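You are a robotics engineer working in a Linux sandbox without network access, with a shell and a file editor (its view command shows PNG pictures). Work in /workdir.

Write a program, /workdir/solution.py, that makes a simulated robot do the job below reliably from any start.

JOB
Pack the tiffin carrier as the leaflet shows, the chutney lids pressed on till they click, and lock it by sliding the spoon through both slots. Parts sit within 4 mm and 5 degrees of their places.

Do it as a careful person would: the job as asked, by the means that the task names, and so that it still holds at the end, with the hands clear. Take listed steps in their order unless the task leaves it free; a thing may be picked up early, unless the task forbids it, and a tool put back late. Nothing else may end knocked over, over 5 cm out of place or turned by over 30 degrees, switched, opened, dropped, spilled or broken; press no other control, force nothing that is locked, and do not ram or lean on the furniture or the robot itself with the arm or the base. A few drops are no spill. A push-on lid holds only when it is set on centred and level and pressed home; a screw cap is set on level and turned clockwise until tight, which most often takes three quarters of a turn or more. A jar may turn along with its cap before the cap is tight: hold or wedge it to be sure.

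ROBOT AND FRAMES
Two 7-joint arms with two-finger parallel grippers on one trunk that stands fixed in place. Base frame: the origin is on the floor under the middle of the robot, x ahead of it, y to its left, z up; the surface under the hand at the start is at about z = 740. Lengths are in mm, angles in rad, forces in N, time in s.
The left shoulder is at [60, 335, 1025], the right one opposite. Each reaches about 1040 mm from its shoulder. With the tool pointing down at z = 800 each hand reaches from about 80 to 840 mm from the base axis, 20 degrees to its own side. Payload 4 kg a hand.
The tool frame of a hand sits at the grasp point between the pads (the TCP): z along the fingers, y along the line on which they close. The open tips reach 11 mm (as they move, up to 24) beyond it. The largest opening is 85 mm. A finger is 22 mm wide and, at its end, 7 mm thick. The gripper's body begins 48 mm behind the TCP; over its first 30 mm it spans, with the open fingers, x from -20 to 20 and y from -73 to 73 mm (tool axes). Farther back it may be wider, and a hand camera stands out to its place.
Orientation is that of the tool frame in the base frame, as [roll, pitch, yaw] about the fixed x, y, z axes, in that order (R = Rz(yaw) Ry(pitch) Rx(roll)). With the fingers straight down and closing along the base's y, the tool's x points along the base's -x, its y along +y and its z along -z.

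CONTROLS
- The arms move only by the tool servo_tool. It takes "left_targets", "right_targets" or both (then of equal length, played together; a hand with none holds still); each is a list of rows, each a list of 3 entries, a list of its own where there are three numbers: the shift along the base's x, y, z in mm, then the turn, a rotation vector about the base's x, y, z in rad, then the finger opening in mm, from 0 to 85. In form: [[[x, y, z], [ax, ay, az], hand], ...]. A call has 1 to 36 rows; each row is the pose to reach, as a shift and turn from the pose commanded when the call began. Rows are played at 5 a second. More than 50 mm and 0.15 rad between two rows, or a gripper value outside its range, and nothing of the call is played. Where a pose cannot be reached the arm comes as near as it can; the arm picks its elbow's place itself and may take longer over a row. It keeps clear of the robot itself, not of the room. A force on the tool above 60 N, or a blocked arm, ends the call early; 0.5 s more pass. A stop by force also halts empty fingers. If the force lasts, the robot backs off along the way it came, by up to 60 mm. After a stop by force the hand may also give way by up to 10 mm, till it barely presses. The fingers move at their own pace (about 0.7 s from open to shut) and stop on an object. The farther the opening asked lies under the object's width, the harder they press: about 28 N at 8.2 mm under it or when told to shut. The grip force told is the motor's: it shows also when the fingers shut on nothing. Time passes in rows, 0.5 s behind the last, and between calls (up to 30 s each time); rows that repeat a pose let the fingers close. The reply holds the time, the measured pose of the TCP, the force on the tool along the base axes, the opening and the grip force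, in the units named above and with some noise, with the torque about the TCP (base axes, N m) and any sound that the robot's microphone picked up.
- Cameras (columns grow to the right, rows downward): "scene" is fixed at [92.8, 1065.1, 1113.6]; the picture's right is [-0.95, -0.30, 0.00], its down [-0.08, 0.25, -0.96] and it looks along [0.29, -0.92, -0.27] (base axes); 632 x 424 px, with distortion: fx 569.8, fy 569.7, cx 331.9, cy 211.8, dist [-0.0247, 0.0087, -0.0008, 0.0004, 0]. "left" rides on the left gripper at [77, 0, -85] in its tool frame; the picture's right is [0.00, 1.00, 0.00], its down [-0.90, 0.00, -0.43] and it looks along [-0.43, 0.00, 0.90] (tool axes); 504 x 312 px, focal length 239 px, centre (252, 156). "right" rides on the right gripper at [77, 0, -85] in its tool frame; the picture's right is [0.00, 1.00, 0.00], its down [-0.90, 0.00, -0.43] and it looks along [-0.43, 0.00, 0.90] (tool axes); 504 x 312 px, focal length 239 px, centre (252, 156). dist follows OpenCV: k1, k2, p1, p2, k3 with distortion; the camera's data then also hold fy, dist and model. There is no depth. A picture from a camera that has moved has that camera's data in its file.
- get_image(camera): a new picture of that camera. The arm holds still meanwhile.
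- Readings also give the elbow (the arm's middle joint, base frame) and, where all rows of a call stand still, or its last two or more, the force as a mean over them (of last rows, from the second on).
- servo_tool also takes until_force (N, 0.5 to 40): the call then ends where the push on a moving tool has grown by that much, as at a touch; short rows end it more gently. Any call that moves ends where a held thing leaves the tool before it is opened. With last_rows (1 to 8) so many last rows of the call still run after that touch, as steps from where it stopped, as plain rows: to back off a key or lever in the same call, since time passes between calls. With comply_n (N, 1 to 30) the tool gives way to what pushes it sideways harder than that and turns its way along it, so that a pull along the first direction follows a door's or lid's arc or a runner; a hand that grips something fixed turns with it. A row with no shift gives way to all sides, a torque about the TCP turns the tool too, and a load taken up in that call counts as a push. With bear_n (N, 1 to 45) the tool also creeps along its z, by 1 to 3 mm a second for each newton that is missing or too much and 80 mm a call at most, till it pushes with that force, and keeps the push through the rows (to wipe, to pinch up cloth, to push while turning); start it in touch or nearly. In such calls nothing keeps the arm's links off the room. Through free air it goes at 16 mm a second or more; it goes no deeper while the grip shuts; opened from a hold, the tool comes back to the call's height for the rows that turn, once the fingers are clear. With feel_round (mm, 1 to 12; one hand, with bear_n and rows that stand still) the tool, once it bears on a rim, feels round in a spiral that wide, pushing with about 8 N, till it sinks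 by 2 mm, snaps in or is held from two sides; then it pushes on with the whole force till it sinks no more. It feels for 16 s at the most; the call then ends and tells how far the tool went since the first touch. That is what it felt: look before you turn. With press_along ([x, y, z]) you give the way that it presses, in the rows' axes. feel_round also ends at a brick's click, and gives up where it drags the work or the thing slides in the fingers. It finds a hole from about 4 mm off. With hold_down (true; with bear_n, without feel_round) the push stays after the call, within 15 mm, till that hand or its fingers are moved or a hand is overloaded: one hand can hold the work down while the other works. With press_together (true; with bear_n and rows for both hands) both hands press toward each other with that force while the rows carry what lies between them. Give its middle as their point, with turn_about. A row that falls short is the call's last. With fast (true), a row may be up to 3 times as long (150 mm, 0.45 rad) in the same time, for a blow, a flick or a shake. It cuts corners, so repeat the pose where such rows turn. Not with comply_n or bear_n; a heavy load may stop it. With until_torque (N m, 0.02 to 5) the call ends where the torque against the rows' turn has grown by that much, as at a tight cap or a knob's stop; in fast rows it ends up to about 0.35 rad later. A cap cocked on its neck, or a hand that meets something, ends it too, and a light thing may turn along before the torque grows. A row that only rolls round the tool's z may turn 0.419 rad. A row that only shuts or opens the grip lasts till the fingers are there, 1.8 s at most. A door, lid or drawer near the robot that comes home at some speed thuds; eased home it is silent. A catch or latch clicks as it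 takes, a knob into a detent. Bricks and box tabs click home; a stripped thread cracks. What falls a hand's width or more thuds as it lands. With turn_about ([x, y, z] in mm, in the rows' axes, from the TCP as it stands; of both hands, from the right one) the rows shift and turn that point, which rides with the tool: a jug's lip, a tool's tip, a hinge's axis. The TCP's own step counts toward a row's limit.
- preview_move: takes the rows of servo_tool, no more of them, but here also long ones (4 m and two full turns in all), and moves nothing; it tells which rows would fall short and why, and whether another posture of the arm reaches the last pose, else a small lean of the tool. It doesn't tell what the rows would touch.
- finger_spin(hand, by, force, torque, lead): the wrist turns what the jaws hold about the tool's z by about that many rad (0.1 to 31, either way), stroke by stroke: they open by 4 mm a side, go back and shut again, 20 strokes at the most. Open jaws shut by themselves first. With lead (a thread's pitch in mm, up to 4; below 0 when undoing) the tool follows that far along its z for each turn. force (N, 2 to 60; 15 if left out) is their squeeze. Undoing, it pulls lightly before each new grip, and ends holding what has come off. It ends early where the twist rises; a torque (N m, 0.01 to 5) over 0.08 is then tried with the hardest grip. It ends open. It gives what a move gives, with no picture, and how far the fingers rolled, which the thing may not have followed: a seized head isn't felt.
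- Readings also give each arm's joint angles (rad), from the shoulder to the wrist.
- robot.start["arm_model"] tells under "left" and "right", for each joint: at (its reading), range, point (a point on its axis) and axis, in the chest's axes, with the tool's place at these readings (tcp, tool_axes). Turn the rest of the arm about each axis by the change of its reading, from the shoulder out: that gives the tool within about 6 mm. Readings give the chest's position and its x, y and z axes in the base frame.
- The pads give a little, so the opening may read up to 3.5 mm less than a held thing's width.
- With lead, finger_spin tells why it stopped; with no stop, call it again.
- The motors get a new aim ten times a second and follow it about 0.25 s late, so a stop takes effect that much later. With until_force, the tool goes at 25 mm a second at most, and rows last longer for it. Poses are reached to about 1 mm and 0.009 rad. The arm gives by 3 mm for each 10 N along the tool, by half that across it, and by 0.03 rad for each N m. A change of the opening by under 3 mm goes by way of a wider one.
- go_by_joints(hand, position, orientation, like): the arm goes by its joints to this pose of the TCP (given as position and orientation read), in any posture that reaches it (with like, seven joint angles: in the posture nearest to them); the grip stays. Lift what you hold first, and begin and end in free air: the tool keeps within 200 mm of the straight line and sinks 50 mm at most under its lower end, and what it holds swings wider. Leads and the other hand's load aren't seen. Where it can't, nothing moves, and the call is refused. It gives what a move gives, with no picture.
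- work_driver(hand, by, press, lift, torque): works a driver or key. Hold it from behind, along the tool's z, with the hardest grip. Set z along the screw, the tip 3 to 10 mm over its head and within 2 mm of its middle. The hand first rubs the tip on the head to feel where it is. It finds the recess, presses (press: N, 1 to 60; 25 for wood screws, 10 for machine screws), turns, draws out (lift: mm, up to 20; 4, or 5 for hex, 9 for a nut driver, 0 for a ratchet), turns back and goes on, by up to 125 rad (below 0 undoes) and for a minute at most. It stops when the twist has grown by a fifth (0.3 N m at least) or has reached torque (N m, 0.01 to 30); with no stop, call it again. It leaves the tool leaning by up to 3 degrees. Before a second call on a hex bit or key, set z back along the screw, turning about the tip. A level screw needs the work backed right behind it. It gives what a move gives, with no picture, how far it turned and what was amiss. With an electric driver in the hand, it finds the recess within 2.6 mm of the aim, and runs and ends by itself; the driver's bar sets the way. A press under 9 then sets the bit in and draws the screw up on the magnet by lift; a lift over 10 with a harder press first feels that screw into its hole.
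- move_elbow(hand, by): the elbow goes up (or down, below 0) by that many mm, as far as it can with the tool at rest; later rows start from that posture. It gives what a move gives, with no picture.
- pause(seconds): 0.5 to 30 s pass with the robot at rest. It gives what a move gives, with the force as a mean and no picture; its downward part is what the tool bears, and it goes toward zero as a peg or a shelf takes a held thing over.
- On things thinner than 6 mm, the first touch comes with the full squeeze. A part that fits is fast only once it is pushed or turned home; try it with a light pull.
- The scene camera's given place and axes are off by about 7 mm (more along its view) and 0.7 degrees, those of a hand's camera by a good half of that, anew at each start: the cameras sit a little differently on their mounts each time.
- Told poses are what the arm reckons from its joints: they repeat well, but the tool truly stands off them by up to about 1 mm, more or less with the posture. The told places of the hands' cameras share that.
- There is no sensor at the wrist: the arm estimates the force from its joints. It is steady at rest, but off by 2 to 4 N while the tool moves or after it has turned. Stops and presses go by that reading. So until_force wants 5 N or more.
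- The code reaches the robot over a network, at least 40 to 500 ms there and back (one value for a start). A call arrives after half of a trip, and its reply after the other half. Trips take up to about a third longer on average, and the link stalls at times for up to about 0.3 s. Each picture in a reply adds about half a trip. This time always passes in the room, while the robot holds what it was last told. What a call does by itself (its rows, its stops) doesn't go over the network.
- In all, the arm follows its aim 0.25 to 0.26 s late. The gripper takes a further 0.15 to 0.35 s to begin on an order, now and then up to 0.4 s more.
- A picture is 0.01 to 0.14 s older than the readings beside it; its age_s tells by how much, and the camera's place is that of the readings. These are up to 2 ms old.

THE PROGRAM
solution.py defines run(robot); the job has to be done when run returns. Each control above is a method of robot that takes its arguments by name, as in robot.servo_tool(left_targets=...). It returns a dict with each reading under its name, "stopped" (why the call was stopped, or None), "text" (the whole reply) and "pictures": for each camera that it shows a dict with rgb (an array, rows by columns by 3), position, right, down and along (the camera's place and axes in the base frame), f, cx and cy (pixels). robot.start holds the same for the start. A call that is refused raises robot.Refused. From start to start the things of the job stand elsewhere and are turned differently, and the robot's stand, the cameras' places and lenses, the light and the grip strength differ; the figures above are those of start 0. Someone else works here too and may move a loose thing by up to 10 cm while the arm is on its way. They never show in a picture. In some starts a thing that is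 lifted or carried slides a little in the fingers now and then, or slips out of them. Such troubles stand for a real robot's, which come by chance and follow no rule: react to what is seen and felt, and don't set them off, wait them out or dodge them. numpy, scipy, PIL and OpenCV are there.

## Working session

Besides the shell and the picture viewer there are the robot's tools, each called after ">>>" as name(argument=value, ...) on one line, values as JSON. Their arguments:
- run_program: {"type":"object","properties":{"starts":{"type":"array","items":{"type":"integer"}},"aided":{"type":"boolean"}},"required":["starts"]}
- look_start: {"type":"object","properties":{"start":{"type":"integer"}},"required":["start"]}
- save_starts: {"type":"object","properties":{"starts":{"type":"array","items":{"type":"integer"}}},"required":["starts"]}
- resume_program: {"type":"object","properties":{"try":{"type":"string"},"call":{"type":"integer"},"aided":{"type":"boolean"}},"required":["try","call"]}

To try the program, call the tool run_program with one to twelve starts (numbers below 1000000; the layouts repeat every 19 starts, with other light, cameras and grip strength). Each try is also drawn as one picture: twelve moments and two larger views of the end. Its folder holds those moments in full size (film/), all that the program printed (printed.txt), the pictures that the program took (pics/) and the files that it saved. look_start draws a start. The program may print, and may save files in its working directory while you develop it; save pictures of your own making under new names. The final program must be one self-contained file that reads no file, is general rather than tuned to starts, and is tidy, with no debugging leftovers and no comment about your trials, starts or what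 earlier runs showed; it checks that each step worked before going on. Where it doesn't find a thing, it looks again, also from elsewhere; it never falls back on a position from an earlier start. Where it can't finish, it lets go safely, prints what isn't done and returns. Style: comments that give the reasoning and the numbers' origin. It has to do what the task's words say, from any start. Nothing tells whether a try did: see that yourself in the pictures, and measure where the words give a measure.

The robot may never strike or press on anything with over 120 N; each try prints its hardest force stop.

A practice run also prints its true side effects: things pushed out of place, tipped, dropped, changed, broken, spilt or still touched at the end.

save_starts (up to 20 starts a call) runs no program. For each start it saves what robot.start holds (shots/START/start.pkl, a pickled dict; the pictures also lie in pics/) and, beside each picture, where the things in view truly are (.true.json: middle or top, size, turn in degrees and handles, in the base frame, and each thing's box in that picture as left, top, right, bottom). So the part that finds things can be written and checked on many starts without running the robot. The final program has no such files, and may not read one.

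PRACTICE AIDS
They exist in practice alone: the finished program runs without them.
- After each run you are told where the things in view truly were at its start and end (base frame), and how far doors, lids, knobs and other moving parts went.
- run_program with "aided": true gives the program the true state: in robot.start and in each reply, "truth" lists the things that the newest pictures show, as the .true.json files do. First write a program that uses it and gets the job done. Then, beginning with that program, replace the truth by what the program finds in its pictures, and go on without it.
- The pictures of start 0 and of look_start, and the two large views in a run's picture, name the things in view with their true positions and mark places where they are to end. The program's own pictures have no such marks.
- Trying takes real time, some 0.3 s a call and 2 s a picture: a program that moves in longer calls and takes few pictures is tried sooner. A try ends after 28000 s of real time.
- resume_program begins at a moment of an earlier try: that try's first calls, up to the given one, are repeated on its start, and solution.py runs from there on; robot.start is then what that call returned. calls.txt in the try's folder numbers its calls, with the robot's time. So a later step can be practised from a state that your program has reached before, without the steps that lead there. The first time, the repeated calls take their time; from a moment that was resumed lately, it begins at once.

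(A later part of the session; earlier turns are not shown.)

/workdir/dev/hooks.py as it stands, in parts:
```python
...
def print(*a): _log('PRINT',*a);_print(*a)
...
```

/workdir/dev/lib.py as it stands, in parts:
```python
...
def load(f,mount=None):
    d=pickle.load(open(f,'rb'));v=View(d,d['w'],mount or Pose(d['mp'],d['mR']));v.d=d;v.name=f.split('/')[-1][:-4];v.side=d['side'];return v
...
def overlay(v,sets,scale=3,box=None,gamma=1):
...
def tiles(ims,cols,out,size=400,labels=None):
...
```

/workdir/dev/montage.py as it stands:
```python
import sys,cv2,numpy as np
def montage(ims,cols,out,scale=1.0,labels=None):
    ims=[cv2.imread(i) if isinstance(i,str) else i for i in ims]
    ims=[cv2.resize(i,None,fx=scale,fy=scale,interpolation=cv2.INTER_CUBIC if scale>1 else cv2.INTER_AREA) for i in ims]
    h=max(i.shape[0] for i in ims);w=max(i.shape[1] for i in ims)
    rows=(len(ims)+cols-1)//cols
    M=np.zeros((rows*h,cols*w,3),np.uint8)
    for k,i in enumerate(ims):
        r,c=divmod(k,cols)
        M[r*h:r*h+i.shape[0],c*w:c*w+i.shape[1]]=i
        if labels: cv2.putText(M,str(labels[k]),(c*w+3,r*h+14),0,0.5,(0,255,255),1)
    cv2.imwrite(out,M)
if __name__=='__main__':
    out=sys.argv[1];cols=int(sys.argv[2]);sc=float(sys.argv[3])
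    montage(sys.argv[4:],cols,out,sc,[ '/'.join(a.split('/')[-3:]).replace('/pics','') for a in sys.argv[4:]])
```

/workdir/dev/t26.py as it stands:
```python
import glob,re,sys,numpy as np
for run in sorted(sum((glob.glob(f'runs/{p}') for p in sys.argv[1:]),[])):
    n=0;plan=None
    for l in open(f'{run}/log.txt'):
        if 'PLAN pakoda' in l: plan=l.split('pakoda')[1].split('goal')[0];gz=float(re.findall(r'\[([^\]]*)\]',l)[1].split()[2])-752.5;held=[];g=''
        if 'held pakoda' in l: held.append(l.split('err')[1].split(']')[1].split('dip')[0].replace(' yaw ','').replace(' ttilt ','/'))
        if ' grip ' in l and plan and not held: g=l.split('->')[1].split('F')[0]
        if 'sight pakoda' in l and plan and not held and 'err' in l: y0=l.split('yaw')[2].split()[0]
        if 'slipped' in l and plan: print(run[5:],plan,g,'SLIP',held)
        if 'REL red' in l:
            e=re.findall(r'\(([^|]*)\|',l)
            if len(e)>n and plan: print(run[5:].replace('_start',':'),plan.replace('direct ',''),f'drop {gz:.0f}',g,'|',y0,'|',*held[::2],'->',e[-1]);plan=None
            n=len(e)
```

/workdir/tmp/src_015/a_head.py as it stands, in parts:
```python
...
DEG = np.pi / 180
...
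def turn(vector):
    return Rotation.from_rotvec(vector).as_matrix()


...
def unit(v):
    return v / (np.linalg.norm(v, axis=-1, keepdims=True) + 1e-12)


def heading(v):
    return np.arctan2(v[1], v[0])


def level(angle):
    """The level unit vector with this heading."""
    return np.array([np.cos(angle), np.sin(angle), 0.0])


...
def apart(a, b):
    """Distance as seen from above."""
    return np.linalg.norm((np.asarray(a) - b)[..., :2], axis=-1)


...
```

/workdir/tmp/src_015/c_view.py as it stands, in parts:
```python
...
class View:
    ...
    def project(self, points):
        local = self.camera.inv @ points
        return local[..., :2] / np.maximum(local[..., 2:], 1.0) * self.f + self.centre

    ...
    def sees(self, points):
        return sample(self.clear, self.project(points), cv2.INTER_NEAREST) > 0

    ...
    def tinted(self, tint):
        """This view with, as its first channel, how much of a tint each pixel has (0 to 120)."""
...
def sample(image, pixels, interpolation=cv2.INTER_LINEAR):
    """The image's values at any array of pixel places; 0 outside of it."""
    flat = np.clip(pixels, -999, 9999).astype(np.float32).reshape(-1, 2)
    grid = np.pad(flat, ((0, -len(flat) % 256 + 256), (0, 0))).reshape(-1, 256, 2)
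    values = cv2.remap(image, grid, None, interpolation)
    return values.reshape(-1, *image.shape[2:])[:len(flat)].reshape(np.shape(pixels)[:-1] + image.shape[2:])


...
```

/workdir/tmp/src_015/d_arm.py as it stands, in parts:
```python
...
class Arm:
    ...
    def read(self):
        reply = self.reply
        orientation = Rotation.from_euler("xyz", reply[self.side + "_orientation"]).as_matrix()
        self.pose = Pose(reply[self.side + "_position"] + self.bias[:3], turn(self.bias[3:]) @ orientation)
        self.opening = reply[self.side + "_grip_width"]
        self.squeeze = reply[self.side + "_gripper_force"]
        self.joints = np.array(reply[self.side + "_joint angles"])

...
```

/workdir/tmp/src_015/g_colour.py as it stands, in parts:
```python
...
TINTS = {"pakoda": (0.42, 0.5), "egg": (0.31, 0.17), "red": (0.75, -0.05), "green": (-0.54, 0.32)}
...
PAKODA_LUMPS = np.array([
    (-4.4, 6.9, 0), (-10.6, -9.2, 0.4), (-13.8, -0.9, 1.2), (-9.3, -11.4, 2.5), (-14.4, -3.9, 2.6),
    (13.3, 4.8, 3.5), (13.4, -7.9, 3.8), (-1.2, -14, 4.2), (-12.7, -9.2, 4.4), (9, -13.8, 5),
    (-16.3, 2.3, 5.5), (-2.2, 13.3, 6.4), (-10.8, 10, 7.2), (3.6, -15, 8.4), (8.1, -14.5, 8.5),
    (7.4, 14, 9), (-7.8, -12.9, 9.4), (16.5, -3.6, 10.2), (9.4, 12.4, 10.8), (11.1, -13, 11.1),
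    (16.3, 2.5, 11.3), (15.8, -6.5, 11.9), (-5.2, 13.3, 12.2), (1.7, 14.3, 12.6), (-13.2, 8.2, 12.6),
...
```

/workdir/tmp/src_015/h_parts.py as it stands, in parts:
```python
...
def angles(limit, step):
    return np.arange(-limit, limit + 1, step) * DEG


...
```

View /workdir/tmp/a.png

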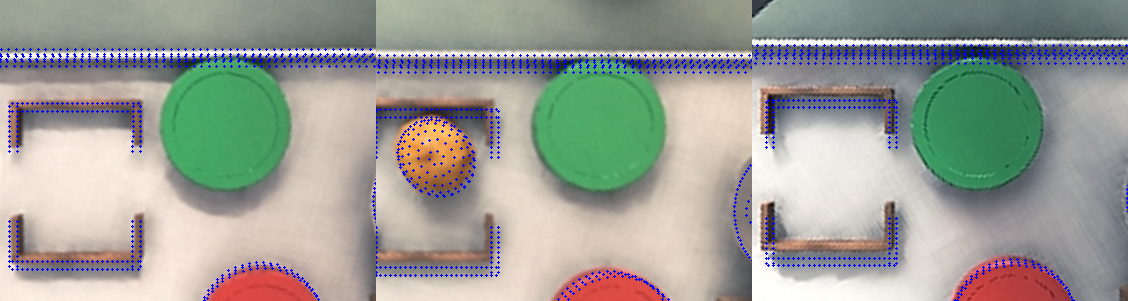

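```bash
cd /workdir && grep -B22 -m1 "PLAN egg right direct 7.3" runs/015_start57/log.txt | grep "look v\|ELB" | cut -c1-120; for r in 58 59 61 62 63; do echo -n "$r: "; grep "PHOTO" runs/015_start$r/log.txt | sed 's/.*\[//;s/\]//' | awk '{printf "%d(%d)x%s ",$5,$3,$6}'; grep -c TRIAL runs/015_start$r/log.txt; done; grep -h ELBOW runs/015_start{52,53,57,60,64,66,67}/log.txt runs/014_start1?/log.txt | sed 's/.*\[//' | awk '{a=($3<0?-$3:$3); n[int(a*2)/2]++} END{for(k in n) printf "%s:%d ",k,n[k]}'; cat dev/t27.py | head -40
```

```text
1189s c516 look v084_r_check_load__look [409.5 121.8 893.4] [169   0  -5] w 52.8 q3 -0.1
1207s c526 look v085_r_look_at__look [349.5 119.3 979.3] [-180  -26    0] w 84.8 q3 -0.0
1220s c529 ELBOW [ 1.4 -0.2  2.2  2.3 -0.2  1.1  2.4]
1224s c533 look v086_r_look_at__look [ 247.2 -396.3  899.8] [-90 -25   0] w 84.8 q3 2.2
1230s c535 ELBOW [ 2.8 -0.3  2.9  2.2  0.2  0.9  0.1]
1234s c539 look v087_r_look_at__look [ 274.  -354.1  836.1] [-165   20    1] w 84.8 q3 2.8
58: 0(752)x16 108(756)x5 159(754)x5 159(754)x5 159(754)x5 0(756)x1 84(757)x5 0(756)x1 136(755)x5 84(757)x5 0(756)x1 108(756)x5 136(755)x5 159(754)x5 136(755)x5 159(754)x5 108(756)x5 0
59: 0(752)x18 136(755)x5 136(755)x5 56(760)x5 52(758)x5 53(758)x4 69(759)x5 53(758)x5 150(754)x5 0(756)x1 108(756)x4 136(755)x5 125(755)x4 136(755)x5 159(754)x5 136(755)x3 136(755)x5 108(756)x5 0
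61: 0(752)x17 0(756)x1 0(756)x1 108(756)x5 159(754)x5 69(759)x5 159(754)x4 60(758)x5 0(756)x1 136(755)x4 69(759)x5 159(754)x4 108(756)x5 108(756)x4 159(754)x4 108(756)x5 2
62: 0(756)x17 0(756)x1 69(759)x4 159(754)x5 84(757)x5 72(761)x4 159(754)x5 0(756)x1 159(754)x5 108(756)x5 0(756)x1 159(754)x4 150(754)x4 87(760)x5 108(756)x5 150(754)x5 0(756)x1 1
63: 0(752)x15 159(754)x5 107(757)x5 159(754)x4 159(754)x5 52(758)x5 0(756)x1 108(756)x5 158(754)x5 158(754)x5 158(754)x5 158(754)x5 140(755)x5 158(754)x5 1
0.5:141 1.5:1 2.5:15 0:160 1:8 2:12 exec(open('dev/lib.py').read())
pk=make_pakoda();H=[]
for run in sorted(glob.glob('runs/01[23]_*')):
    k=0
    for l in open(f'{run}/log.txt'):
        if ' look v' in l: cur=l.split()[3]
        if 'held pakoda' in l: H.append(f'{run}/{cur}.pkl')
def item(f):
    v=load(f);a=v.d['state']['arms'][v.side=='right'];g=v.tool@Pose(*a[4]);t=min([t for t in v.d['truth'] if 'pak' in t['name']],key=lambda t:np.linalg.norm(t['centre']-g.p));return v,g,t
if __name__=='__main__':
  ims=[];R=[]
  for k,f in enumerate(H):
    v,g,t=item(f);V=[v,v.tinted(pk.tint)];p=pk.sight_held(v,g)[0]
    o=[p]+[fit_edges(W,pk.model,p,S) for W in(V,V[:1],V[1:]) for S in([1,1,1,.001,.001,.06],[1,1,1,.04,.04,.06])]
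    R.append([wrap(q.yaw-t['yaw']*DEG)/DEG for q in o])
    if '013' in f and k%3==0: ims.append(overlay(v,[p@pk.model(p.inv@v.camera.p)],4,'a'))
  R=np.array(R);R=R[abs(R[:,0])<30];print(len(R),R.mean(0),R.std(0),np.median(abs(R),axis=0));tiles(ims[:12],4,'tmp/a.png',300)
```

```bash
cd /workdir && cat > dev/pk.py <<'E'
exec(open('/workdir/dev/lib.py').read())
TINT=TINTS['pakoda']
def contour(view,c,mode=0):
    a=unit(c-view.camera.p);ax=np.linalg.svd(a[None])[2][1:];th=np.arange(72)*5*DEG;n=np.c_[np.cos(th),np.sin(th)]@ax
    rs=np.arange(6,25,.2);px=view.project(c+n[:,None]*rs[:,None])
    tint=sample(view.tinted(TINT).rgb[...,0],px,cv2.INTER_CUBIC);rgb=np.sqrt(sample(view.rgb,px,cv2.INTER_CUBIC).clip(0)+8)
    fall=np.maximum(-np.gradient(cv2.GaussianBlur(tint,(0,1),4),axis=1),0)
    con=np.linalg.norm(np.gradient(cv2.GaussianBlur(rgb,(0,1),1.5),axis=1),axis=2)
    e=fall*con**[1,0,2,.5][mode]
    e=e/(e.max(1,keepdims=True)+1e-9)
    from scipy.ndimage import gaussian_filter
    e=gaussian_filter(e,(.7,1),mode=('wrap','nearest'))*gaussian_filter(e,(3,8),mode=('wrap','nearest'))
    k=e.argmax(1);w=e*(abs(np.arange(len(rs))-k[:,None])<=2);r=(w*rs).sum(1)/(w.sum(1)+1e-12)
    pts=c+n*r[:,None];ok=view.sees(c+n*(r[:,None]+1.5))
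    h=((pts-c)@n.T).max(0);m=unit(n-a*h[:,None]/np.linalg.norm(c-view.camera.p))
    return m,m@view.camera.p,ok,pts
def sets():
    for r in(58,59,61,62,63):
        for t,names in pickle.load(open(f'/workdir/runs/015_start{r}/photo.pkl','rb')): yield r,t,[f'/workdir/runs/015_start{r}/{n}.pkl' for n in names]
E
cat > dev/t40.py <<'E'
exec(open('dev/pk.py').read())
D=[];ims=[];k=0
for r,t,F in sets():
    S=[]
    for f in F:
        v=load(f);S.append([contour(v,t[:3],m) for m in range(4)]);k+=1
        if k%16==0: ims.append(overlay(v,[S[-1][0][3]],5,'a'))
    D.append((r,t,S))
pickle.dump(D,open('tmp/contours.pkl','wb'));tiles(ims[:24],6,'tmp/a.png',190)
E
python dev/t40.py
```

```text
(no output)
```

View /workdir/tmp/a.png

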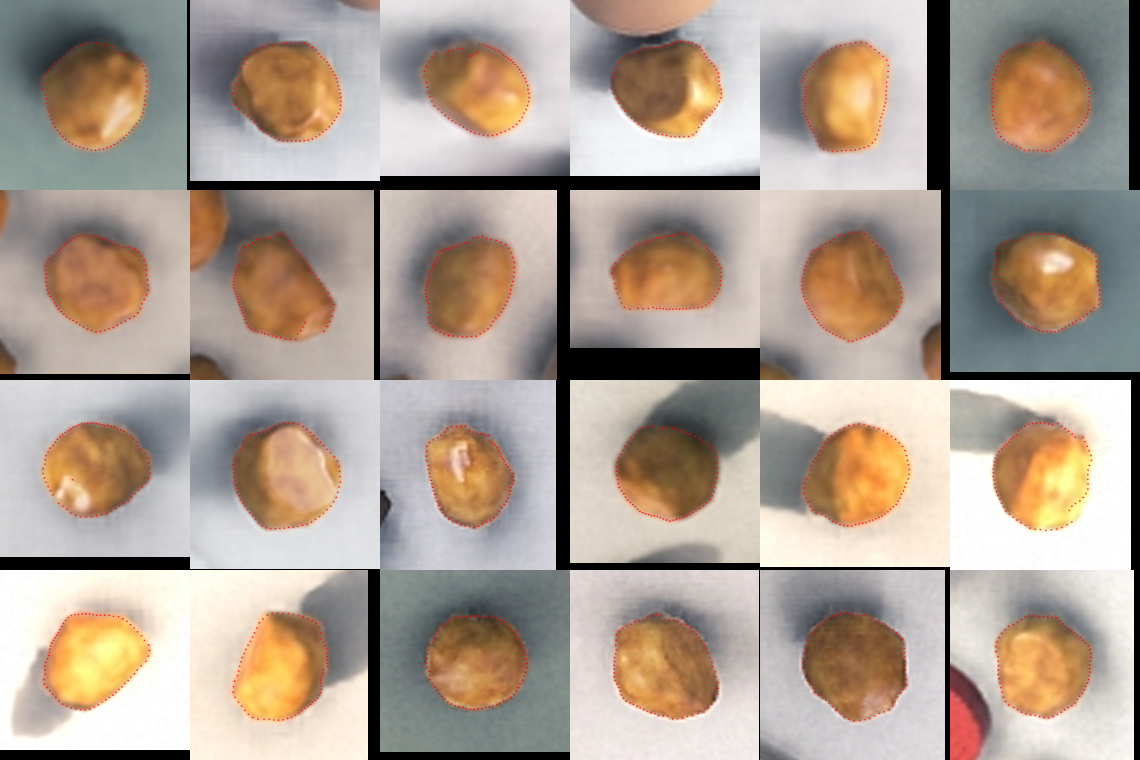

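```bash
cd /workdir && cat > dev/t41.py <<'E'
exec(open('dev/pk.py').read())
D=pickle.load(open('tmp/contours.pkl','rb'));rng=np.random.default_rng(0)
def prep(t,S,mode):
    m=np.array([s[mode][0] for s in S]);h=np.array([s[mode][1] for s in S])-m@t[:3];return m,h
th=np.arange(72)*5*DEG;Bm=np.c_[np.ones(72),np.cos(th),np.sin(th)];PJ=np.eye(72)-Bm@np.linalg.pinv(Bm)
def res(V,R,m,h): return (h-(m@R@V.T).max(-1))@PJ
def polish(V,R,m,h):
    s=least_squares(lambda w:res(V,turn(w)@R,m,h).ravel(),np.zeros(3),loss='soft_l1',f_scale=.2,diff_step=1e-3);R=turn(s.x)@R;return R,abs(res(V,R,m,h)).mean()
if __name__=='__main__':
  mode=int(sys.argv[1]);N=int(sys.argv[2]);V=PAKODA_LUMPS-12*Z;MH=[prep(t,S,mode) for r,t,S in D]
  if len(sys.argv)>3: V=pickle.load(open(sys.argv[3],'rb'))[0]
  for it in range(5):
    Rs=[];E=[]
    for (r,t,S),(m,h) in zip(D,MH):
        if t[4]<3: R=turn(Z*t[3]*DEG);e=abs(res(V,R,m,h)).mean()
        else:
            C=[turn(level(a)*t[4]*DEG) for a in angles(180,5)];C=[turn(Z*(t[3]*DEG-heading(R[:,0])+d))@R for R in C for d in(0,)]
            R,e=polish(V,min(C,key=lambda R:abs(res(V,R,m,h)).mean()),m,h)
        Rs.append(R);E.append(e)
    E=np.array(E);good=E<np.percentile(E,[50,75,90,93,93][it])
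    for inner in range(25):
        n=[];y=[]
        for (m,h),R,g,d in zip(MH,Rs,good,D):
            if g or d[1][4]<3:
                p=(m@R@V.T).max(-1);n.append((m@R).reshape(-1,3));y.append((p+(h-p)@(PJ*.9+.1*np.eye(72))).ravel())
        n=np.concatenate(n);y=np.concatenate(y);A=n@V.T;k=A.argmax(1);top=np.sort(A,1);e=y-top[:,-1]
        if inner<16 and it<4:
            use=np.bincount(k,(top[:,-1]-top[:,-2])**2,len(V))
            if len(V)>=N: V=np.delete(V,np.argsort(use)[:1+(len(V)>N)],0)
            c=n[rng.choice(len(n),400)];W=np.exp((c@n[::3].T-1)/.008);j=((W@e[::3].clip(-.6,.6))/(W.sum(1)+10)).argmax();c=c[j];w=np.exp((V@c-(V@c).max())/.25);V=np.r_[V,[w@V/w.sum()+c*.25]]
        for _ in range(3):
            A=n@V.T;k=A.argmax(1);e=y-A.max(1);w=1/(1+(e/.3)**2)
            for j in range(len(V)): s=k==j;V[j]+=np.linalg.solve((n[s].T*w[s])@n[s]+.5*np.eye(3),(n[s].T*w[s])@e[s])
    print(it,len(V),np.percentile(E,[10,50,90,100]).round(3).tolist(),end='; ')
  pickle.dump((V,Rs),open(f'tmp/hull{mode}_{N}.pkl','wb'));print('\ntilt err',np.percentile([abs(np.degrees(np.arccos(R[2,2]))-d[1][4]) for R,d in zip(Rs,D)],[50,90,100]),V.min(0),V.max(0))
E
export OMP_NUM_THREADS=1; (python dev/t41.py 0 70 & python dev/t41.py 2 70; wait); (python dev/t41.py 1 70 tmp/hull0_70.pkl & python dev/t41.py 0 48 tmp/hull0_70.pkl; wait)
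```

```text
0 52 [0.172, 0.368, 0.501, 0.589]; 1 68 [0.149, 0.188, 0.255, 0.368]; 2 70 [0.124, 0.16, 0.229, 0.361]; 3 70 [0.122, 0.159, 0.228, 0.363]; 4 70 [0.122, 0.159, 0.222, 0.364]; 
tilt err [nan nan nan] [-16.08 -14.6  -12.01] [16.24 14.34 11.51]
0 52 [0.16, 0.359, 0.477, 0.594]; 1 68 [0.136, 0.18, 0.239, 0.369]; 2 70 [0.127, 0.155, 0.215, 0.377]; 3 70 [0.122, 0.152, 0.212, 0.373]; 4 70 [0.122, 0.15, 0.208, 0.374]; 
tilt err [nan nan nan] [-16.09 -14.68 -12.07] [16.13 14.48 11.53]
0 54 [0.122, 0.15, 0.208, 0.374]; 1 48 [0.125, 0.16, 0.219, 0.389]; 2 48 [0.132, 0.165, 0.23, 0.398]; 3 48 [0.137, 0.165, 0.227, 0.382]; 4 48 [0.139, 0.166, 0.223, 0.378]; 
tilt err [nan nan nan] [-16.15 -14.66 -11.99] [15.97 14.16 11.56]
0 70 [0.147, 0.171, 0.229, 0.424]; 1 70 [0.136, 0.166, 0.22, 0.417]; 2 70 [0.134, 0.162, 0.218, 0.419]; 3 70 [0.133, 0.161, 0.219, 0.42]; 4 70 [0.129, 0.162, 0.212, 0.425]; 
tilt err [nan nan nan] [-15.62 -14.47 -11.93] [15.97 14.   11.17]/workdir/dev/t41.py:35: RuntimeWarning: invalid value encountered in arccos
  pickle.dump((V,Rs),open(f'tmp/hull{mode}_{N}.pkl','wb'));print('\ntilt err',np.percentile([abs(np.degrees(np.arccos(R[2,2]))-d[1][4]) for R,d in zip(Rs,D)],[50,90,100]),V.min(0),V.max(0))
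/workdir/dev/t41.py:35: RuntimeWarning: invalid value encountered in arccos
  pickle.dump((V,Rs),open(f'tmp/hull{mode}_{N}.pkl','wb'));print('\ntilt err',np.percentile([abs(np.degrees(np.arccos(R[2,2]))-d[1][4]) for R,d in zip(Rs,D)],[50,90,100]),V.min(0),V.max(0))
/workdir/dev/t41.py:35: RuntimeWarning: invalid value encountered in arccos
  pickle.dump((V,Rs),open(f'tmp/hull{mode}_{N}.pkl','wb'));print('\ntilt err',np.percentile([abs(np.degrees(np.arccos(R[2,2]))-d[1][4]) for R,d in zip(Rs,D)],[50,90,100]),V.min(0),V.max(0))
/workdir/dev/t41.py:35: RuntimeWarning: invalid value encountered in arccos
  pickle.dump((V,Rs),open(f'tmp/hull{mode}_{N}.pkl','wb'));print('\ntilt err',np.percentile([abs(np.degrees(np.arccos(R[2,2]))-d[1][4]) for R,d in zip(Rs,D)],[50,90,100]),V.min(0),V.max(0))
```

```bash
cd /workdir && cat > dev/t42.py <<'E'
__name__='x';exec(open('dev/t41.py').read())
V,Rs=pickle.load(open(sys.argv[1],'rb'));mode=int(sys.argv[1][8])
C=Rotation.random(20000,random_state=0).as_matrix().astype(np.float32);VC=C@V.T.astype(np.float32)
P2=np.eye(24)-Bm[::3]@np.linalg.pinv(Bm[::3]);out=[]
for (r,t,S),Rt in zip(D,Rs):
    m,h=prep(t,S,mode)
    if len(m)>5 : continue
    E=[abs((h[i,::3]-(m[i,::3].astype(np.float32)@VC).max(-1))@P2).mean(1) for i in range(min(3,len(m)))];o=[]
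    for k in(1,2,3):
        R,e=min((polish(V,C[j],m[:k],h[:k]) for j in np.argsort(sum(E[:k]))[:8]),key=lambda x:x[1])
        eu=min(abs(res(V,turn(Z*a),m[:k],h[:k])).mean() for a in angles(180,2))
        o+=[np.degrees(np.arccos(min(1,R[:,2]@Rt[:,2]))),e,eu]
    out.append([t[4]]+o)
O=np.array(out);T=O[:,0]>5
for k in range(3): print(k+1,'wrong',(O[T,1+3*k]>15).sum(),T.sum(),'best',np.percentile(O[T,2+3*k],[0,50,100]),'upright fit',np.sort(O[T,3+3*k])[:6],'ratio',np.sort(O[T,3+3*k]/O[T,2+3*k])[:4])
print(O[~T,3])
E
cat > dev/t43.py <<'E'
exec(open('dev/pk.py').read())
out=[]
for run in sorted(glob.glob('runs/01[45]_*')):
    L=open(f'{run}/log.txt').read().split('\n')
    if not any('PLAN' in l for l in L): continue
    for l in L:
        if ' look v' in l: cur=l.split()[3]
        kind='top' if 'INSPECTED pak' in l else 'hover' if 'sight pakoda' in l and 'hover' in cur else 'held' if 'held pak' in l else 'tin' if 'REL red' in l else None
        if not kind: continue
        v=load(f'{run}/{cur}.pkl');T=[t for t in v.d['truth'] if 'pak' in t['name']]
        if not T: continue
        if kind=='tin': T=[t for t in T if apart(t['centre'],v.d['state']['poses'][0][0])<60] if int(cur[1:4])%3==0 else []
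        else: T=[min(T,key=lambda t:apart(t['centre'],v.camera.p if kind=='top' else v.tool.p)-t['centre'][2]*(kind=='held'))]
        for t in T:
            if t['tilt']<4: out.append((run,kind,np.r_[t['centre'],t['yaw']],[[contour(v,np.array(t['centre']),m) for m in range(4)]]))
pickle.dump(out,open('tmp/upr.pkl','wb'))
E
cat > dev/t44.py <<'E'
__name__='x';exec(open('dev/t41.py').read())
U=pickle.load(open('tmp/upr.pkl','rb'));A=angles(12,.25);RA=np.array([turn(Z*a) for a in A])
for f in sys.argv[1:]:
  V=pickle.load(open(f,'rb'))[0];mode=int(f[8])
  for harm in(1,2):
    print(f,harm,end=' ')
    for kind in('top','hover','held','tin'):
        o=[]
        for run,k,t,S in U:
            if k!=kind: continue
            m,h=prep(t,S,mode);ok=S[0][mode][2];B=np.c_[Bm,np.cos(2*th),np.sin(2*th)][ok,:1+2*harm]
            if ok.sum()<20: continue
            e=(h[0][ok]-(m[0][ok]@turn(Z*t[3]*DEG)@RA@V.T).max(-1));e=e-e@np.linalg.pinv(B).T@B.T;c=np.sqrt(e**2+.15**2).mean(1);o.append((A[c.argmin()]/DEG,abs(e[c.argmin()]).mean()))
        o=np.array(o);print(kind,len(o),f'{np.median(o[:,0]):.1f}±{o[:,0].std():.1f}/{1.48*np.median(abs(o[:,0]-np.median(o[:,0]))):.1f}',np.percentile(o[:,1],[50,90]),end=' | ')
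    print()
E
export OMP_NUM_THREADS=1; (python dev/t42.py tmp/hull0_48.pkl & python dev/t43.py; wait); python dev/t44.py tmp/hull*
```

```text
1 wrong 1 65 best [0.09 0.13 0.35] upright fit [0.26 0.26 0.27 0.28 0.28 0.28] ratio [1.57 1.68 1.77 1.97]
2 wrong 0 65 best [0.11 0.15 0.53] upright fit [0.36 0.38 0.39 0.39 0.39 0.41] ratio [1.66 2.12 2.17 2.25]
3 wrong 0 65 best [0.12 0.16 0.45] upright fit [0.42 0.46 0.49 0.5  0.52 0.52] ratio [2.14 2.18 2.58 2.6 ]
[0.1  0.15 0.15 0.13 0.13 0.14 0.17 0.16 0.12 0.13 0.14 0.12]
tmp/hull0_48.pkl 1 top 107 0.2±2.7/1.9 [0.19 0.29] | hover 101 0.2±2.3/1.9 [0.18 0.25] | held 140 2.9±6.5/6.8 [0.59 1.18] | tin 200 -4.1±8.3/11.3 [0.51 0.84] | 
tmp/hull0_48.pkl 2 top 107 0.5±1.6/1.5 [0.15 0.19] | hover 101 0.8±1.7/1.5 [0.15 0.2 ] | held 140 2.1±6.9/5.9 [0.33 0.65] | tin 200 -0.8±6.6/5.9 [0.33 0.46] | 
tmp/hull0_70.pkl 1 top 107 0.2±2.7/2.2 [0.19 0.29] | hover 101 0.2±2.2/2.2 [0.17 0.25] | held 140 2.9±6.4/7.2 [0.6  1.23] | tin 200 -3.9±8.1/10.9 [0.49 0.83] | 
tmp/hull0_70.pkl 2 top 107 0.5±1.7/1.5 [0.14 0.19] | hover 101 0.2±1.7/1.5 [0.13 0.19] | held 140 1.5±6.7/4.8 [0.32 0.65] | tin 200 -1.2±6.4/5.5 [0.32 0.45] | 
tmp/hull1_70.pkl 1 top 107 0.8±3.6/2.6 [0.18 0.27] | hover 101 1.0±2.4/1.9 [0.15 0.24] | held 140 4.5±6.6/5.9 [0.67 1.25] | tin 200 -4.0±7.4/8.7 [0.36 0.65] | 
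tmp/hull1_70.pkl 2 top 107 1.0±2.5/1.9 [0.12 0.18] | hover 101 1.2±1.7/1.5 [0.12 0.16] | held 140 4.8±7.5/8.3 [0.33 0.66] | tin 200 -0.1±5.2/4.1 [0.25 0.37] | 
tmp/hull2_70.pkl 1 top 107 0.0±2.8/2.6 [0.19 0.27] | hover 101 -0.2±2.2/2.2 [0.18 0.25] | held 140 2.0±6.4/6.3 [0.57 1.23] | tin 200 -4.1±8.5/11.7 [0.58 0.95] | 
tmp/hull2_70.pkl 2 top 107 0.2±1.7/1.5 [0.14 0.2 ] | hover 101 0.0±2.2/1.9 [0.14 0.2 ] | held 140 0.8±6.5/4.4 [0.3  0.68] | tin 200 -0.8±7.1/6.7 [0.36 0.54] | 
```

```bash
cd /workdir && python dev/t26.py '015*' | sed 's/015://;s/  */ /g;s/drop //;s/left/L/;s/right/R/' | awk '{$3="";print}' | paste - - ; cat > dev/t45.py <<'E'
exec(open('dev/lib.py').read())
V=pickle.load(open('tmp/hull0_70.pkl','rb'))[0]+12*Z
np.set_printoptions(precision=0)
for s in [*range(-30,31,5),45,60,75,90,105,120,135]:
    n=level((90+s)*DEG);F=turn(Z*s*DEG);a,b=V[(V@n).argmax()],V[(V@n).argmin()];print(s,round((a-b)@n,1),(a@F)[::2],(b@F)[::2],end=' | ')
E
python dev/t45.py
```

```text
52 L  [180 -22 0] 12 26.4 13.4 | 1.3 | 1.9/0 -> -1.1,-3.4 -1d t0	52 L  [ 5 -22 0] 10 27.2 17.9 | 2.9 | 3.3/4 -> 1.4,0.1 -4d t0
52 L  [ -5 -22 0] 10 27.6 19.8 | -1.5 | -1.3/0 -> 0.3,0.3 3d t0	52 L  [180 -22 0] 10 26.8 12.5 | 1.9 | 1.4/0 -> -1.0,-1.0 -1d t0
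52 L  [-10 0 0] 8 26.8 15.1 | 3.2 | 5.1/1 -> 1.1,2.9 -6d t0	52 L  [0 0 0] 8 26.8 17.3 | 1.8 | -1.6/2 -> 1.0,-1.1 0d t0
53 L  [ -5 -22 0] 10 27.6 13.6 | 2.8 | -1.4/7 -> 1.1,3.4 -1d t0	53 R  [180 -22 0] 12 26.9 13.4 | 1.3 | 2.2/1 -> 0.8,-2.4 -0d t0
53 R  [ 0 -22 0] 12 27.6 13.8 | -0.1 | -2.8/3 -> 0.6,3.3 2d t0	53 L  [-175 -22 0] 10 26.9 10.8 | 3.6 | 0.7/3 -> -1.0,0.5 3d t0
57 L  [ 0 -22 0] 12 28.2 12.9 | 0.2 | -0.4/0 -> 0.1,2.6 -3d t0	57 L  [180 -22 0] 12 26.2 11.3 | 1.0 | 2.4/0 -> 1.7,-2.9 -2d t0
57 L  [175 -22 0] 7 27.2 17.2 | -164.5 | -165.9/2 -> 0.9,2.7 -14d t0	57 R  [180 -22 0] 10 26.2 12.2 | 2.1 | 2.9/1 -> -0.5,-1.9 0d t0
57 R  [-175 0 0] 8 28.2 14.3 | -0.5 | -0.7/2 -> -1.4,0.5 2d t0	57 L  [0 0 0] 4 25.6 12.9 | -0.1 | -0.2/1 -> 0.9,-2.7 7d t0
60 L  [ 0 -22 0] 12 28.1 9.8 | -1.3 | -2.8/2 -> -1.2,3.6 1d t0	60 R  [ 5 -22 0] 10 28.4 8.7 | -7.1 | -7.6/2 -> 1.8,-1.4 9d t0
60 L  [175 -22 0] 10 26.8 6.2 | 0.7 | 5.2/3 -> -1.3,-1.7 -6d t0	60 L  [ 5 -22 0] 10 28.1 8.9 | 0.5 | 1.4/1 -> 1.9,0.0 -1d t0
60 L  [10 0 0] 8 27.5 7.3 | -4.0 | -3.9/3 -> 0.7,3.0 5d t0	60 L  [0 0 0] 8 27.5 8.3 | -1.3 | -2.6/1 -> 0.7,0.4 6d t0
64 L  [ 0 -22 0] 12 28.1 14.3 | 0.8 | 0.8/2 -> 2.8,2.4 -0d t0	64 R  [ 0 -22 0] 12 28.1 15.1 | -0.1 | -1.5/1 -> -0.5,1.4 1d t0
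64 R  [180 -22 0] 12 25.9 11.5 | 2.5 | 1.5/1 -> -1.0,-1.2 -0d t0	64 L  [ 0 -22 0] 10 27.6 13.4 | -0.4 | -3.3/8 -> 0.8,4.0 1d t0
64 L  [0 0 0] 8 27.1 14.6 | -1.7 | -1.4/1 -> 0.0,2.8 3d t0	64 L  [0 0 0] 8 27.6 14.2 | 4.8 | 4.9/1 -> 2.0,0.2 -5d t0
015_start66 L  24.0 [180 -22 0] 27.2 8.4 SLIP []	66 L  [ 0 -22 0] 10 27.5 9.0 | -0.6 | -4.1/5 -> 0.9,1.2 5d t0
66 L  [ 0 -22 0] 12 28.5 11.3 | 3.1 | 2.5/1 -> 0.4,2.4 -2d t0	66 R  [ -5 -22 0] 10 28.0 11.7 | -1.1 | -0.2/1 -> 1.4,-0.1 -0d t0
015_start66 L  27.9 [180 -22 0] 26.8 5.7 SLIP []	66 L  [180 -22 0] 10 26.8 5.7 | -135.5 | -> 9.5,-3.3 -30d t120
66 L  [0 0 0] 8 27.5 11.6 | 1.5 | 0.1/2 -> -0.4,1.5 4d t0	66 L  [0 0 0] 8 27.5 11.3 | 0.8 | -2.8/0 -> -0.9,1.4 4d t0
67 L  [180 -22 0] 12 26.4 7.4 | 1.6 | 1.7/1 -> 0.4,0.4 -2d t0	67 R  [ 0 -22 0] 12 28.1 10.7 | 0.0 | -1.8/5 -> 2.4,0.7 -0d t0
67 L  [-165 22 0] 12 28.1 9.8 | -7.9 | -6.6/3 -> -4.2,4.2 6d t0	67 L  [ 0 -22 0] 10 28.1 10.4 | -0.2 | -1.7/5 -> -0.0,3.3 5d t0
67 L  [-175 0 0] 8 27.6 10.1 | 2.9 | 1.0/1 -> -0.1,2.8 1d t0	015_start67 L  24.2 [0 0 0] 27.2 10.0 SLIP ['-1.4/1 ', '-1.6/0 ']
67 L  [0 0 0] 8 27.2 10.0 | -2.0 | -1.4/1 -> 3.7,-2.0 4d t0	
-30 30.4 [-1. 11.] [-1. 10.] | -25 30.2 [ 1. 11.] [-2. 10.] | -20 29.8 [ 2. 11.] [-3. 10.] | -15 29.4 [ 4. 11.] [2. 8.] | -10 29.3 [ 2. 10.] [1. 8.] | -5 29.1 [ 3. 10.] [-1.  8.] | 0 29.2 [ 5. 10.] [7. 8.] | 5 29.3 [ 6. 10.] [6. 8.] | 10 29.8 [-2.  9.] [4. 8.] | 15 30.2 [-1.  9.] [3. 8.] | 20 30.5 [0. 9.] [2. 8.] | 25 30.5 [1. 9.] [3. 7.] | 30 30.7 [-6.  9.] [2. 7.] | 45 31.7 [-2.  9.] [1. 7.] | 60 31.6 [-1. 12.] [ 4. 12.] | 75 32.8 [-2.  8.] [-1. 12.] | 90 32.2 [1. 6.] [ 2. 12.] | 105 31.5 [ 2. 11.] [-3. 12.] | 120 30.7 [-2.  7.] [-5. 10.] | 135 30.5 [2. 7.] [1. 9.] | 
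```

```bash
cd /workdir && cat > dev/t46.py <<'E'
import glob,re,sys,numpy as np
np.set_printoptions(precision=1,suppress=True)
def parse(l): return [[float(x) for x in re.findall(r'-?[\d.]+',e)] for e in re.findall(r'\(([^)]*)\)',l)]
o=[]
for run in sorted(sum((glob.glob(f'runs/{p}') for p in sys.argv[2:]),[])):
    last=None;nud=None
    for l in open(f'{run}/log.txt'):
        if 'NUDGED '+sys.argv[1] in l: nud=l
        if 'REL' in l:
            e=parse(l)
            if nud and len(e)==len(last):
                a,b=np.array(last),np.array(e);k=(np.hypot(*(a-b)[:,:2].T)+np.hypot(*a[:,4:6].T)).argmax()
                o.append(f"{run[14:]} {re.findall(r'\[[^]]*\]',nud)[1]} {nud.split()[-1]} est{a[k,4:6]} {a[k,:3]}>{b[k,:3]}".replace('  ',' ').replace('[ ','[').replace('. ]',']'))
            last=e;nud=None
for i in range(0,len(o),2): print(*o[i:i+2],sep=' | ')
E
python dev/t46.py pakoda '015*'; python - <<'E'
exec(open('/workdir/dev/lib.py').read())
from scipy.spatial import ConvexHull
V=pickle.load(open('/workdir/tmp/hull0_70.pkl','rb'))[0]+12*Z;S=V[ConvexHull(V).simplices];w=np.random.default_rng(0).dirichlet([.5]*3,300);P=(w@S).reshape(-1,3)
for z in(0,8,10,12,14,15.5,17,19,21): Q=P[P[:,2]>z];print(z,Q.min(0)[:2].round(1),Q.max(0)[:2].round(1),end=' | ')
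Q=P[P[:,2]<.6];print(Q.min(0),Q.max(0))
E
```

```text
52 [-168 -22  0] 10.0 est[-0.5 -2.4] [-1.1 -3.4 -1]>[0. -1.7 0] | 52 [-12 -8  0] 9.4 est[1.3 2.8] [1.1 2.9 -6]>[0.9 -0.1 -6]
53 [7 -23  0] 16.9 est[1.6 3.6] [1.1 3.4 -1]>[0.3 0.3 -1] | 53 [-3 -23  0] 18.9 est[1. 2.8] [0.6 3.3 2]>[0.6 -0.3 2]
53 [169 -22  0] 18.5 est[-1.1 2.2] [-1.  0.5 3]>[-1.  0.5 3] | 57 [3 -22  0] 8.4 est[0.6 3] [0.1 2.6 -3]>[0.8 2. -3]
57 [9 -22  0] 7.1 est[0.3 2.2] [0.8 2. -3]>[0.8 2. -3] | 57 [10 -22  0] 8.6 est[0.2 2.2] [0.8 2. -3]>[0.2 1.9 -3]
57 [173 -23  0] 23.2 est[1.4 -1.8] [1.7 -2.9 -2]>[1.3 -2. -1] | 57 [-179 -23  0] 22.4 est[1.3 -1.8] [1.3 -2. -1]>[1. -1. -1.]
57 [-161 -23  0] 18.8 est[1.5 2.5] [0.9  2.7 -14]>[0.2  1.9 -14] | 57 [38 8 0] 5.0 est[3.1 1.5] [0.2  1.9 -14]>[0.2  1.9 -14]
57 [-134  -8  8] 15.4 est[3. 3.7] [0.2  1.9 -14]>[0.2  1.9 -14] | 57 [10 -8 0] 10.2 est[1. -2.5] [0.9 -2.7 7]>[-1.4 1.7 7]
57 [-173  -7  0] 6.5 est[-0.8 2.2] [-1.2 0.8 2]>[0.6 -0.6 2] | 60 [3 -23  0] 7.4 est[0.1 4.2] [-1.2 3.6 1]>[-1.2 3.6 1]
60 [6 -23  0] 7.3 est[-0.  4.1] [-1.2 3.6 1]>[-0.3 3.3 1] | 60 [3 -23  0] 7.1 est[0. 3.8] [-0.3 3.3 1]>[-0.3 3.3 1]
60 [156  8  0] 6.8 est[2.5 -1.5] [1.8 -1.4 9]>[-0.3 -0.5 9] | 60 [-154  -8  8] 10.9 est[-0.4 3.6] [-0.3 3.3 1]>[-0.3 3.3 1]
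60 [21 8 0] 9.4 est[0.3 4.4] [-0.3 3.3 1]>[-0.3 3.3 1] | 60 [174  8 -4] 6.2 est[2.5 0.1] [1.9 0. -1]>[-0.3 -0.5 -1]
60 [-160  -8  8] 15.4 est[0.5 4.2] [-0.3 3.3 1]>[-0.3 3.3 1] | 60 [-16 -8  0] 10.1 est[1.9 3] [0.7 3. 5]>[1. 1. 4.]
64 [-167  8  0] 11.6 est[2.8 3.1] [2.8 2.4 -0]>[1.5 2. -0] | 64 [26 -8 8] 18.3 est[1.7 2.8] [1.5 2. -0]>[1.5 2. -0]
64 [4 -22  0] 15.6 est[1. 2.2] [1.5 2. -0]>[1.  1.2 -0] | 64 [-5 -22  0] 6.7 est[0.2 4] [0.8 4. 1]>[-0.9 0.8 1]
64 [-106  4  -4] 5.5 est[0.7 2.4] [-0.5 2.2 -0]>[-0.4 -0.1 -0] | 66 [3 -23  0] 7.4 est[0. 2.2] [0.4 2.4 -2]>[-0.4 1.9 -2]
66 [-29  8 -4] 5.4 est[12. 0.] [9.5 -3.3 -30]>[-2.7 -3.5 -38] | 66 [170 -22  0] 12.7 est[-1.3 -2.7] [-2.7 -3.5 -38]>[-3.8  3.1 -36]
66 [-180 -22  0] 25.1 est[-2.2 5.4] [-3.8  3.1 -36]>[-5.6  0.5 -41] | 66 [-172  8  4] 5.8 est[-4.6 2.4] [-5.6  0.5 -41]>[-5.6  0.5 -41]
66 [-173  -7  0] 6.5 est[-4.9 2.1] [-5.6  0.5 -41]>[-6.4 -0. -41] | 67 [17 8 4] 4.5 est[-7.7 -1.2] [0.4 0.4 -2]>[-0.4 -0.2 -1]
67 [-150  -4  8] 10.7 est[2.7 1.1] [2.4 0.7 -0]>[-1.4 -1. -0] | 67 [-170  22  0] 15.6 est[-4.  5.3] [-4.2 4.2 6]>[-3.9 0.7 6]
67 [-14 -23  0] 6.2 est[0.9 5.3] [-0.  3.3 5]>[0.1 2.3 5] | 67 [-19 -22  0] 6.8 est[-4.5 0.4] [-3.9 0.7 6]>[-3.9 0.7 6]
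67 [-16 -22  0] 9.9 est[-4.3 0.4] [-3.9 0.7 6]>[-3.9 0.7 6] | 67 [-17 -4 -8] 11.3 est[-5.7 2.2] [0.4 0.4 -1]>[1. -0.4 -1]
67 [-166  -7  0] 10.5 est[-1.9 3.2] [-0.1 2.8 1]>[0.7 -0.7 1] | 67 [-23  8  0] 5.3 est[3.6 -2] [3.7 -2.  4]>[-3.2 -0.5 4]
0 [-16.1 -14.7] [16.1 14.5] | 8 [-16.  -14.5] [16.1 14.5] | 10 [-15.7 -14. ] [16.1 14.5] | 12 [-15.2 -13.5] [16.1 13.9] | 14 [-14.6 -12.9] [15.6 13.3] | 15.5 [-13.4 -12.5] [14.8 12.9] | 17 [-11.8 -11.4] [12.6 11.2] | 19 [ -9.5 -10.4] [9.3 8.7] | 21 [-7.3 -7. ] [4.9 5.7] | [-13.33 -11.02  -0.07] [12.8   9.21  0.6 ]
```

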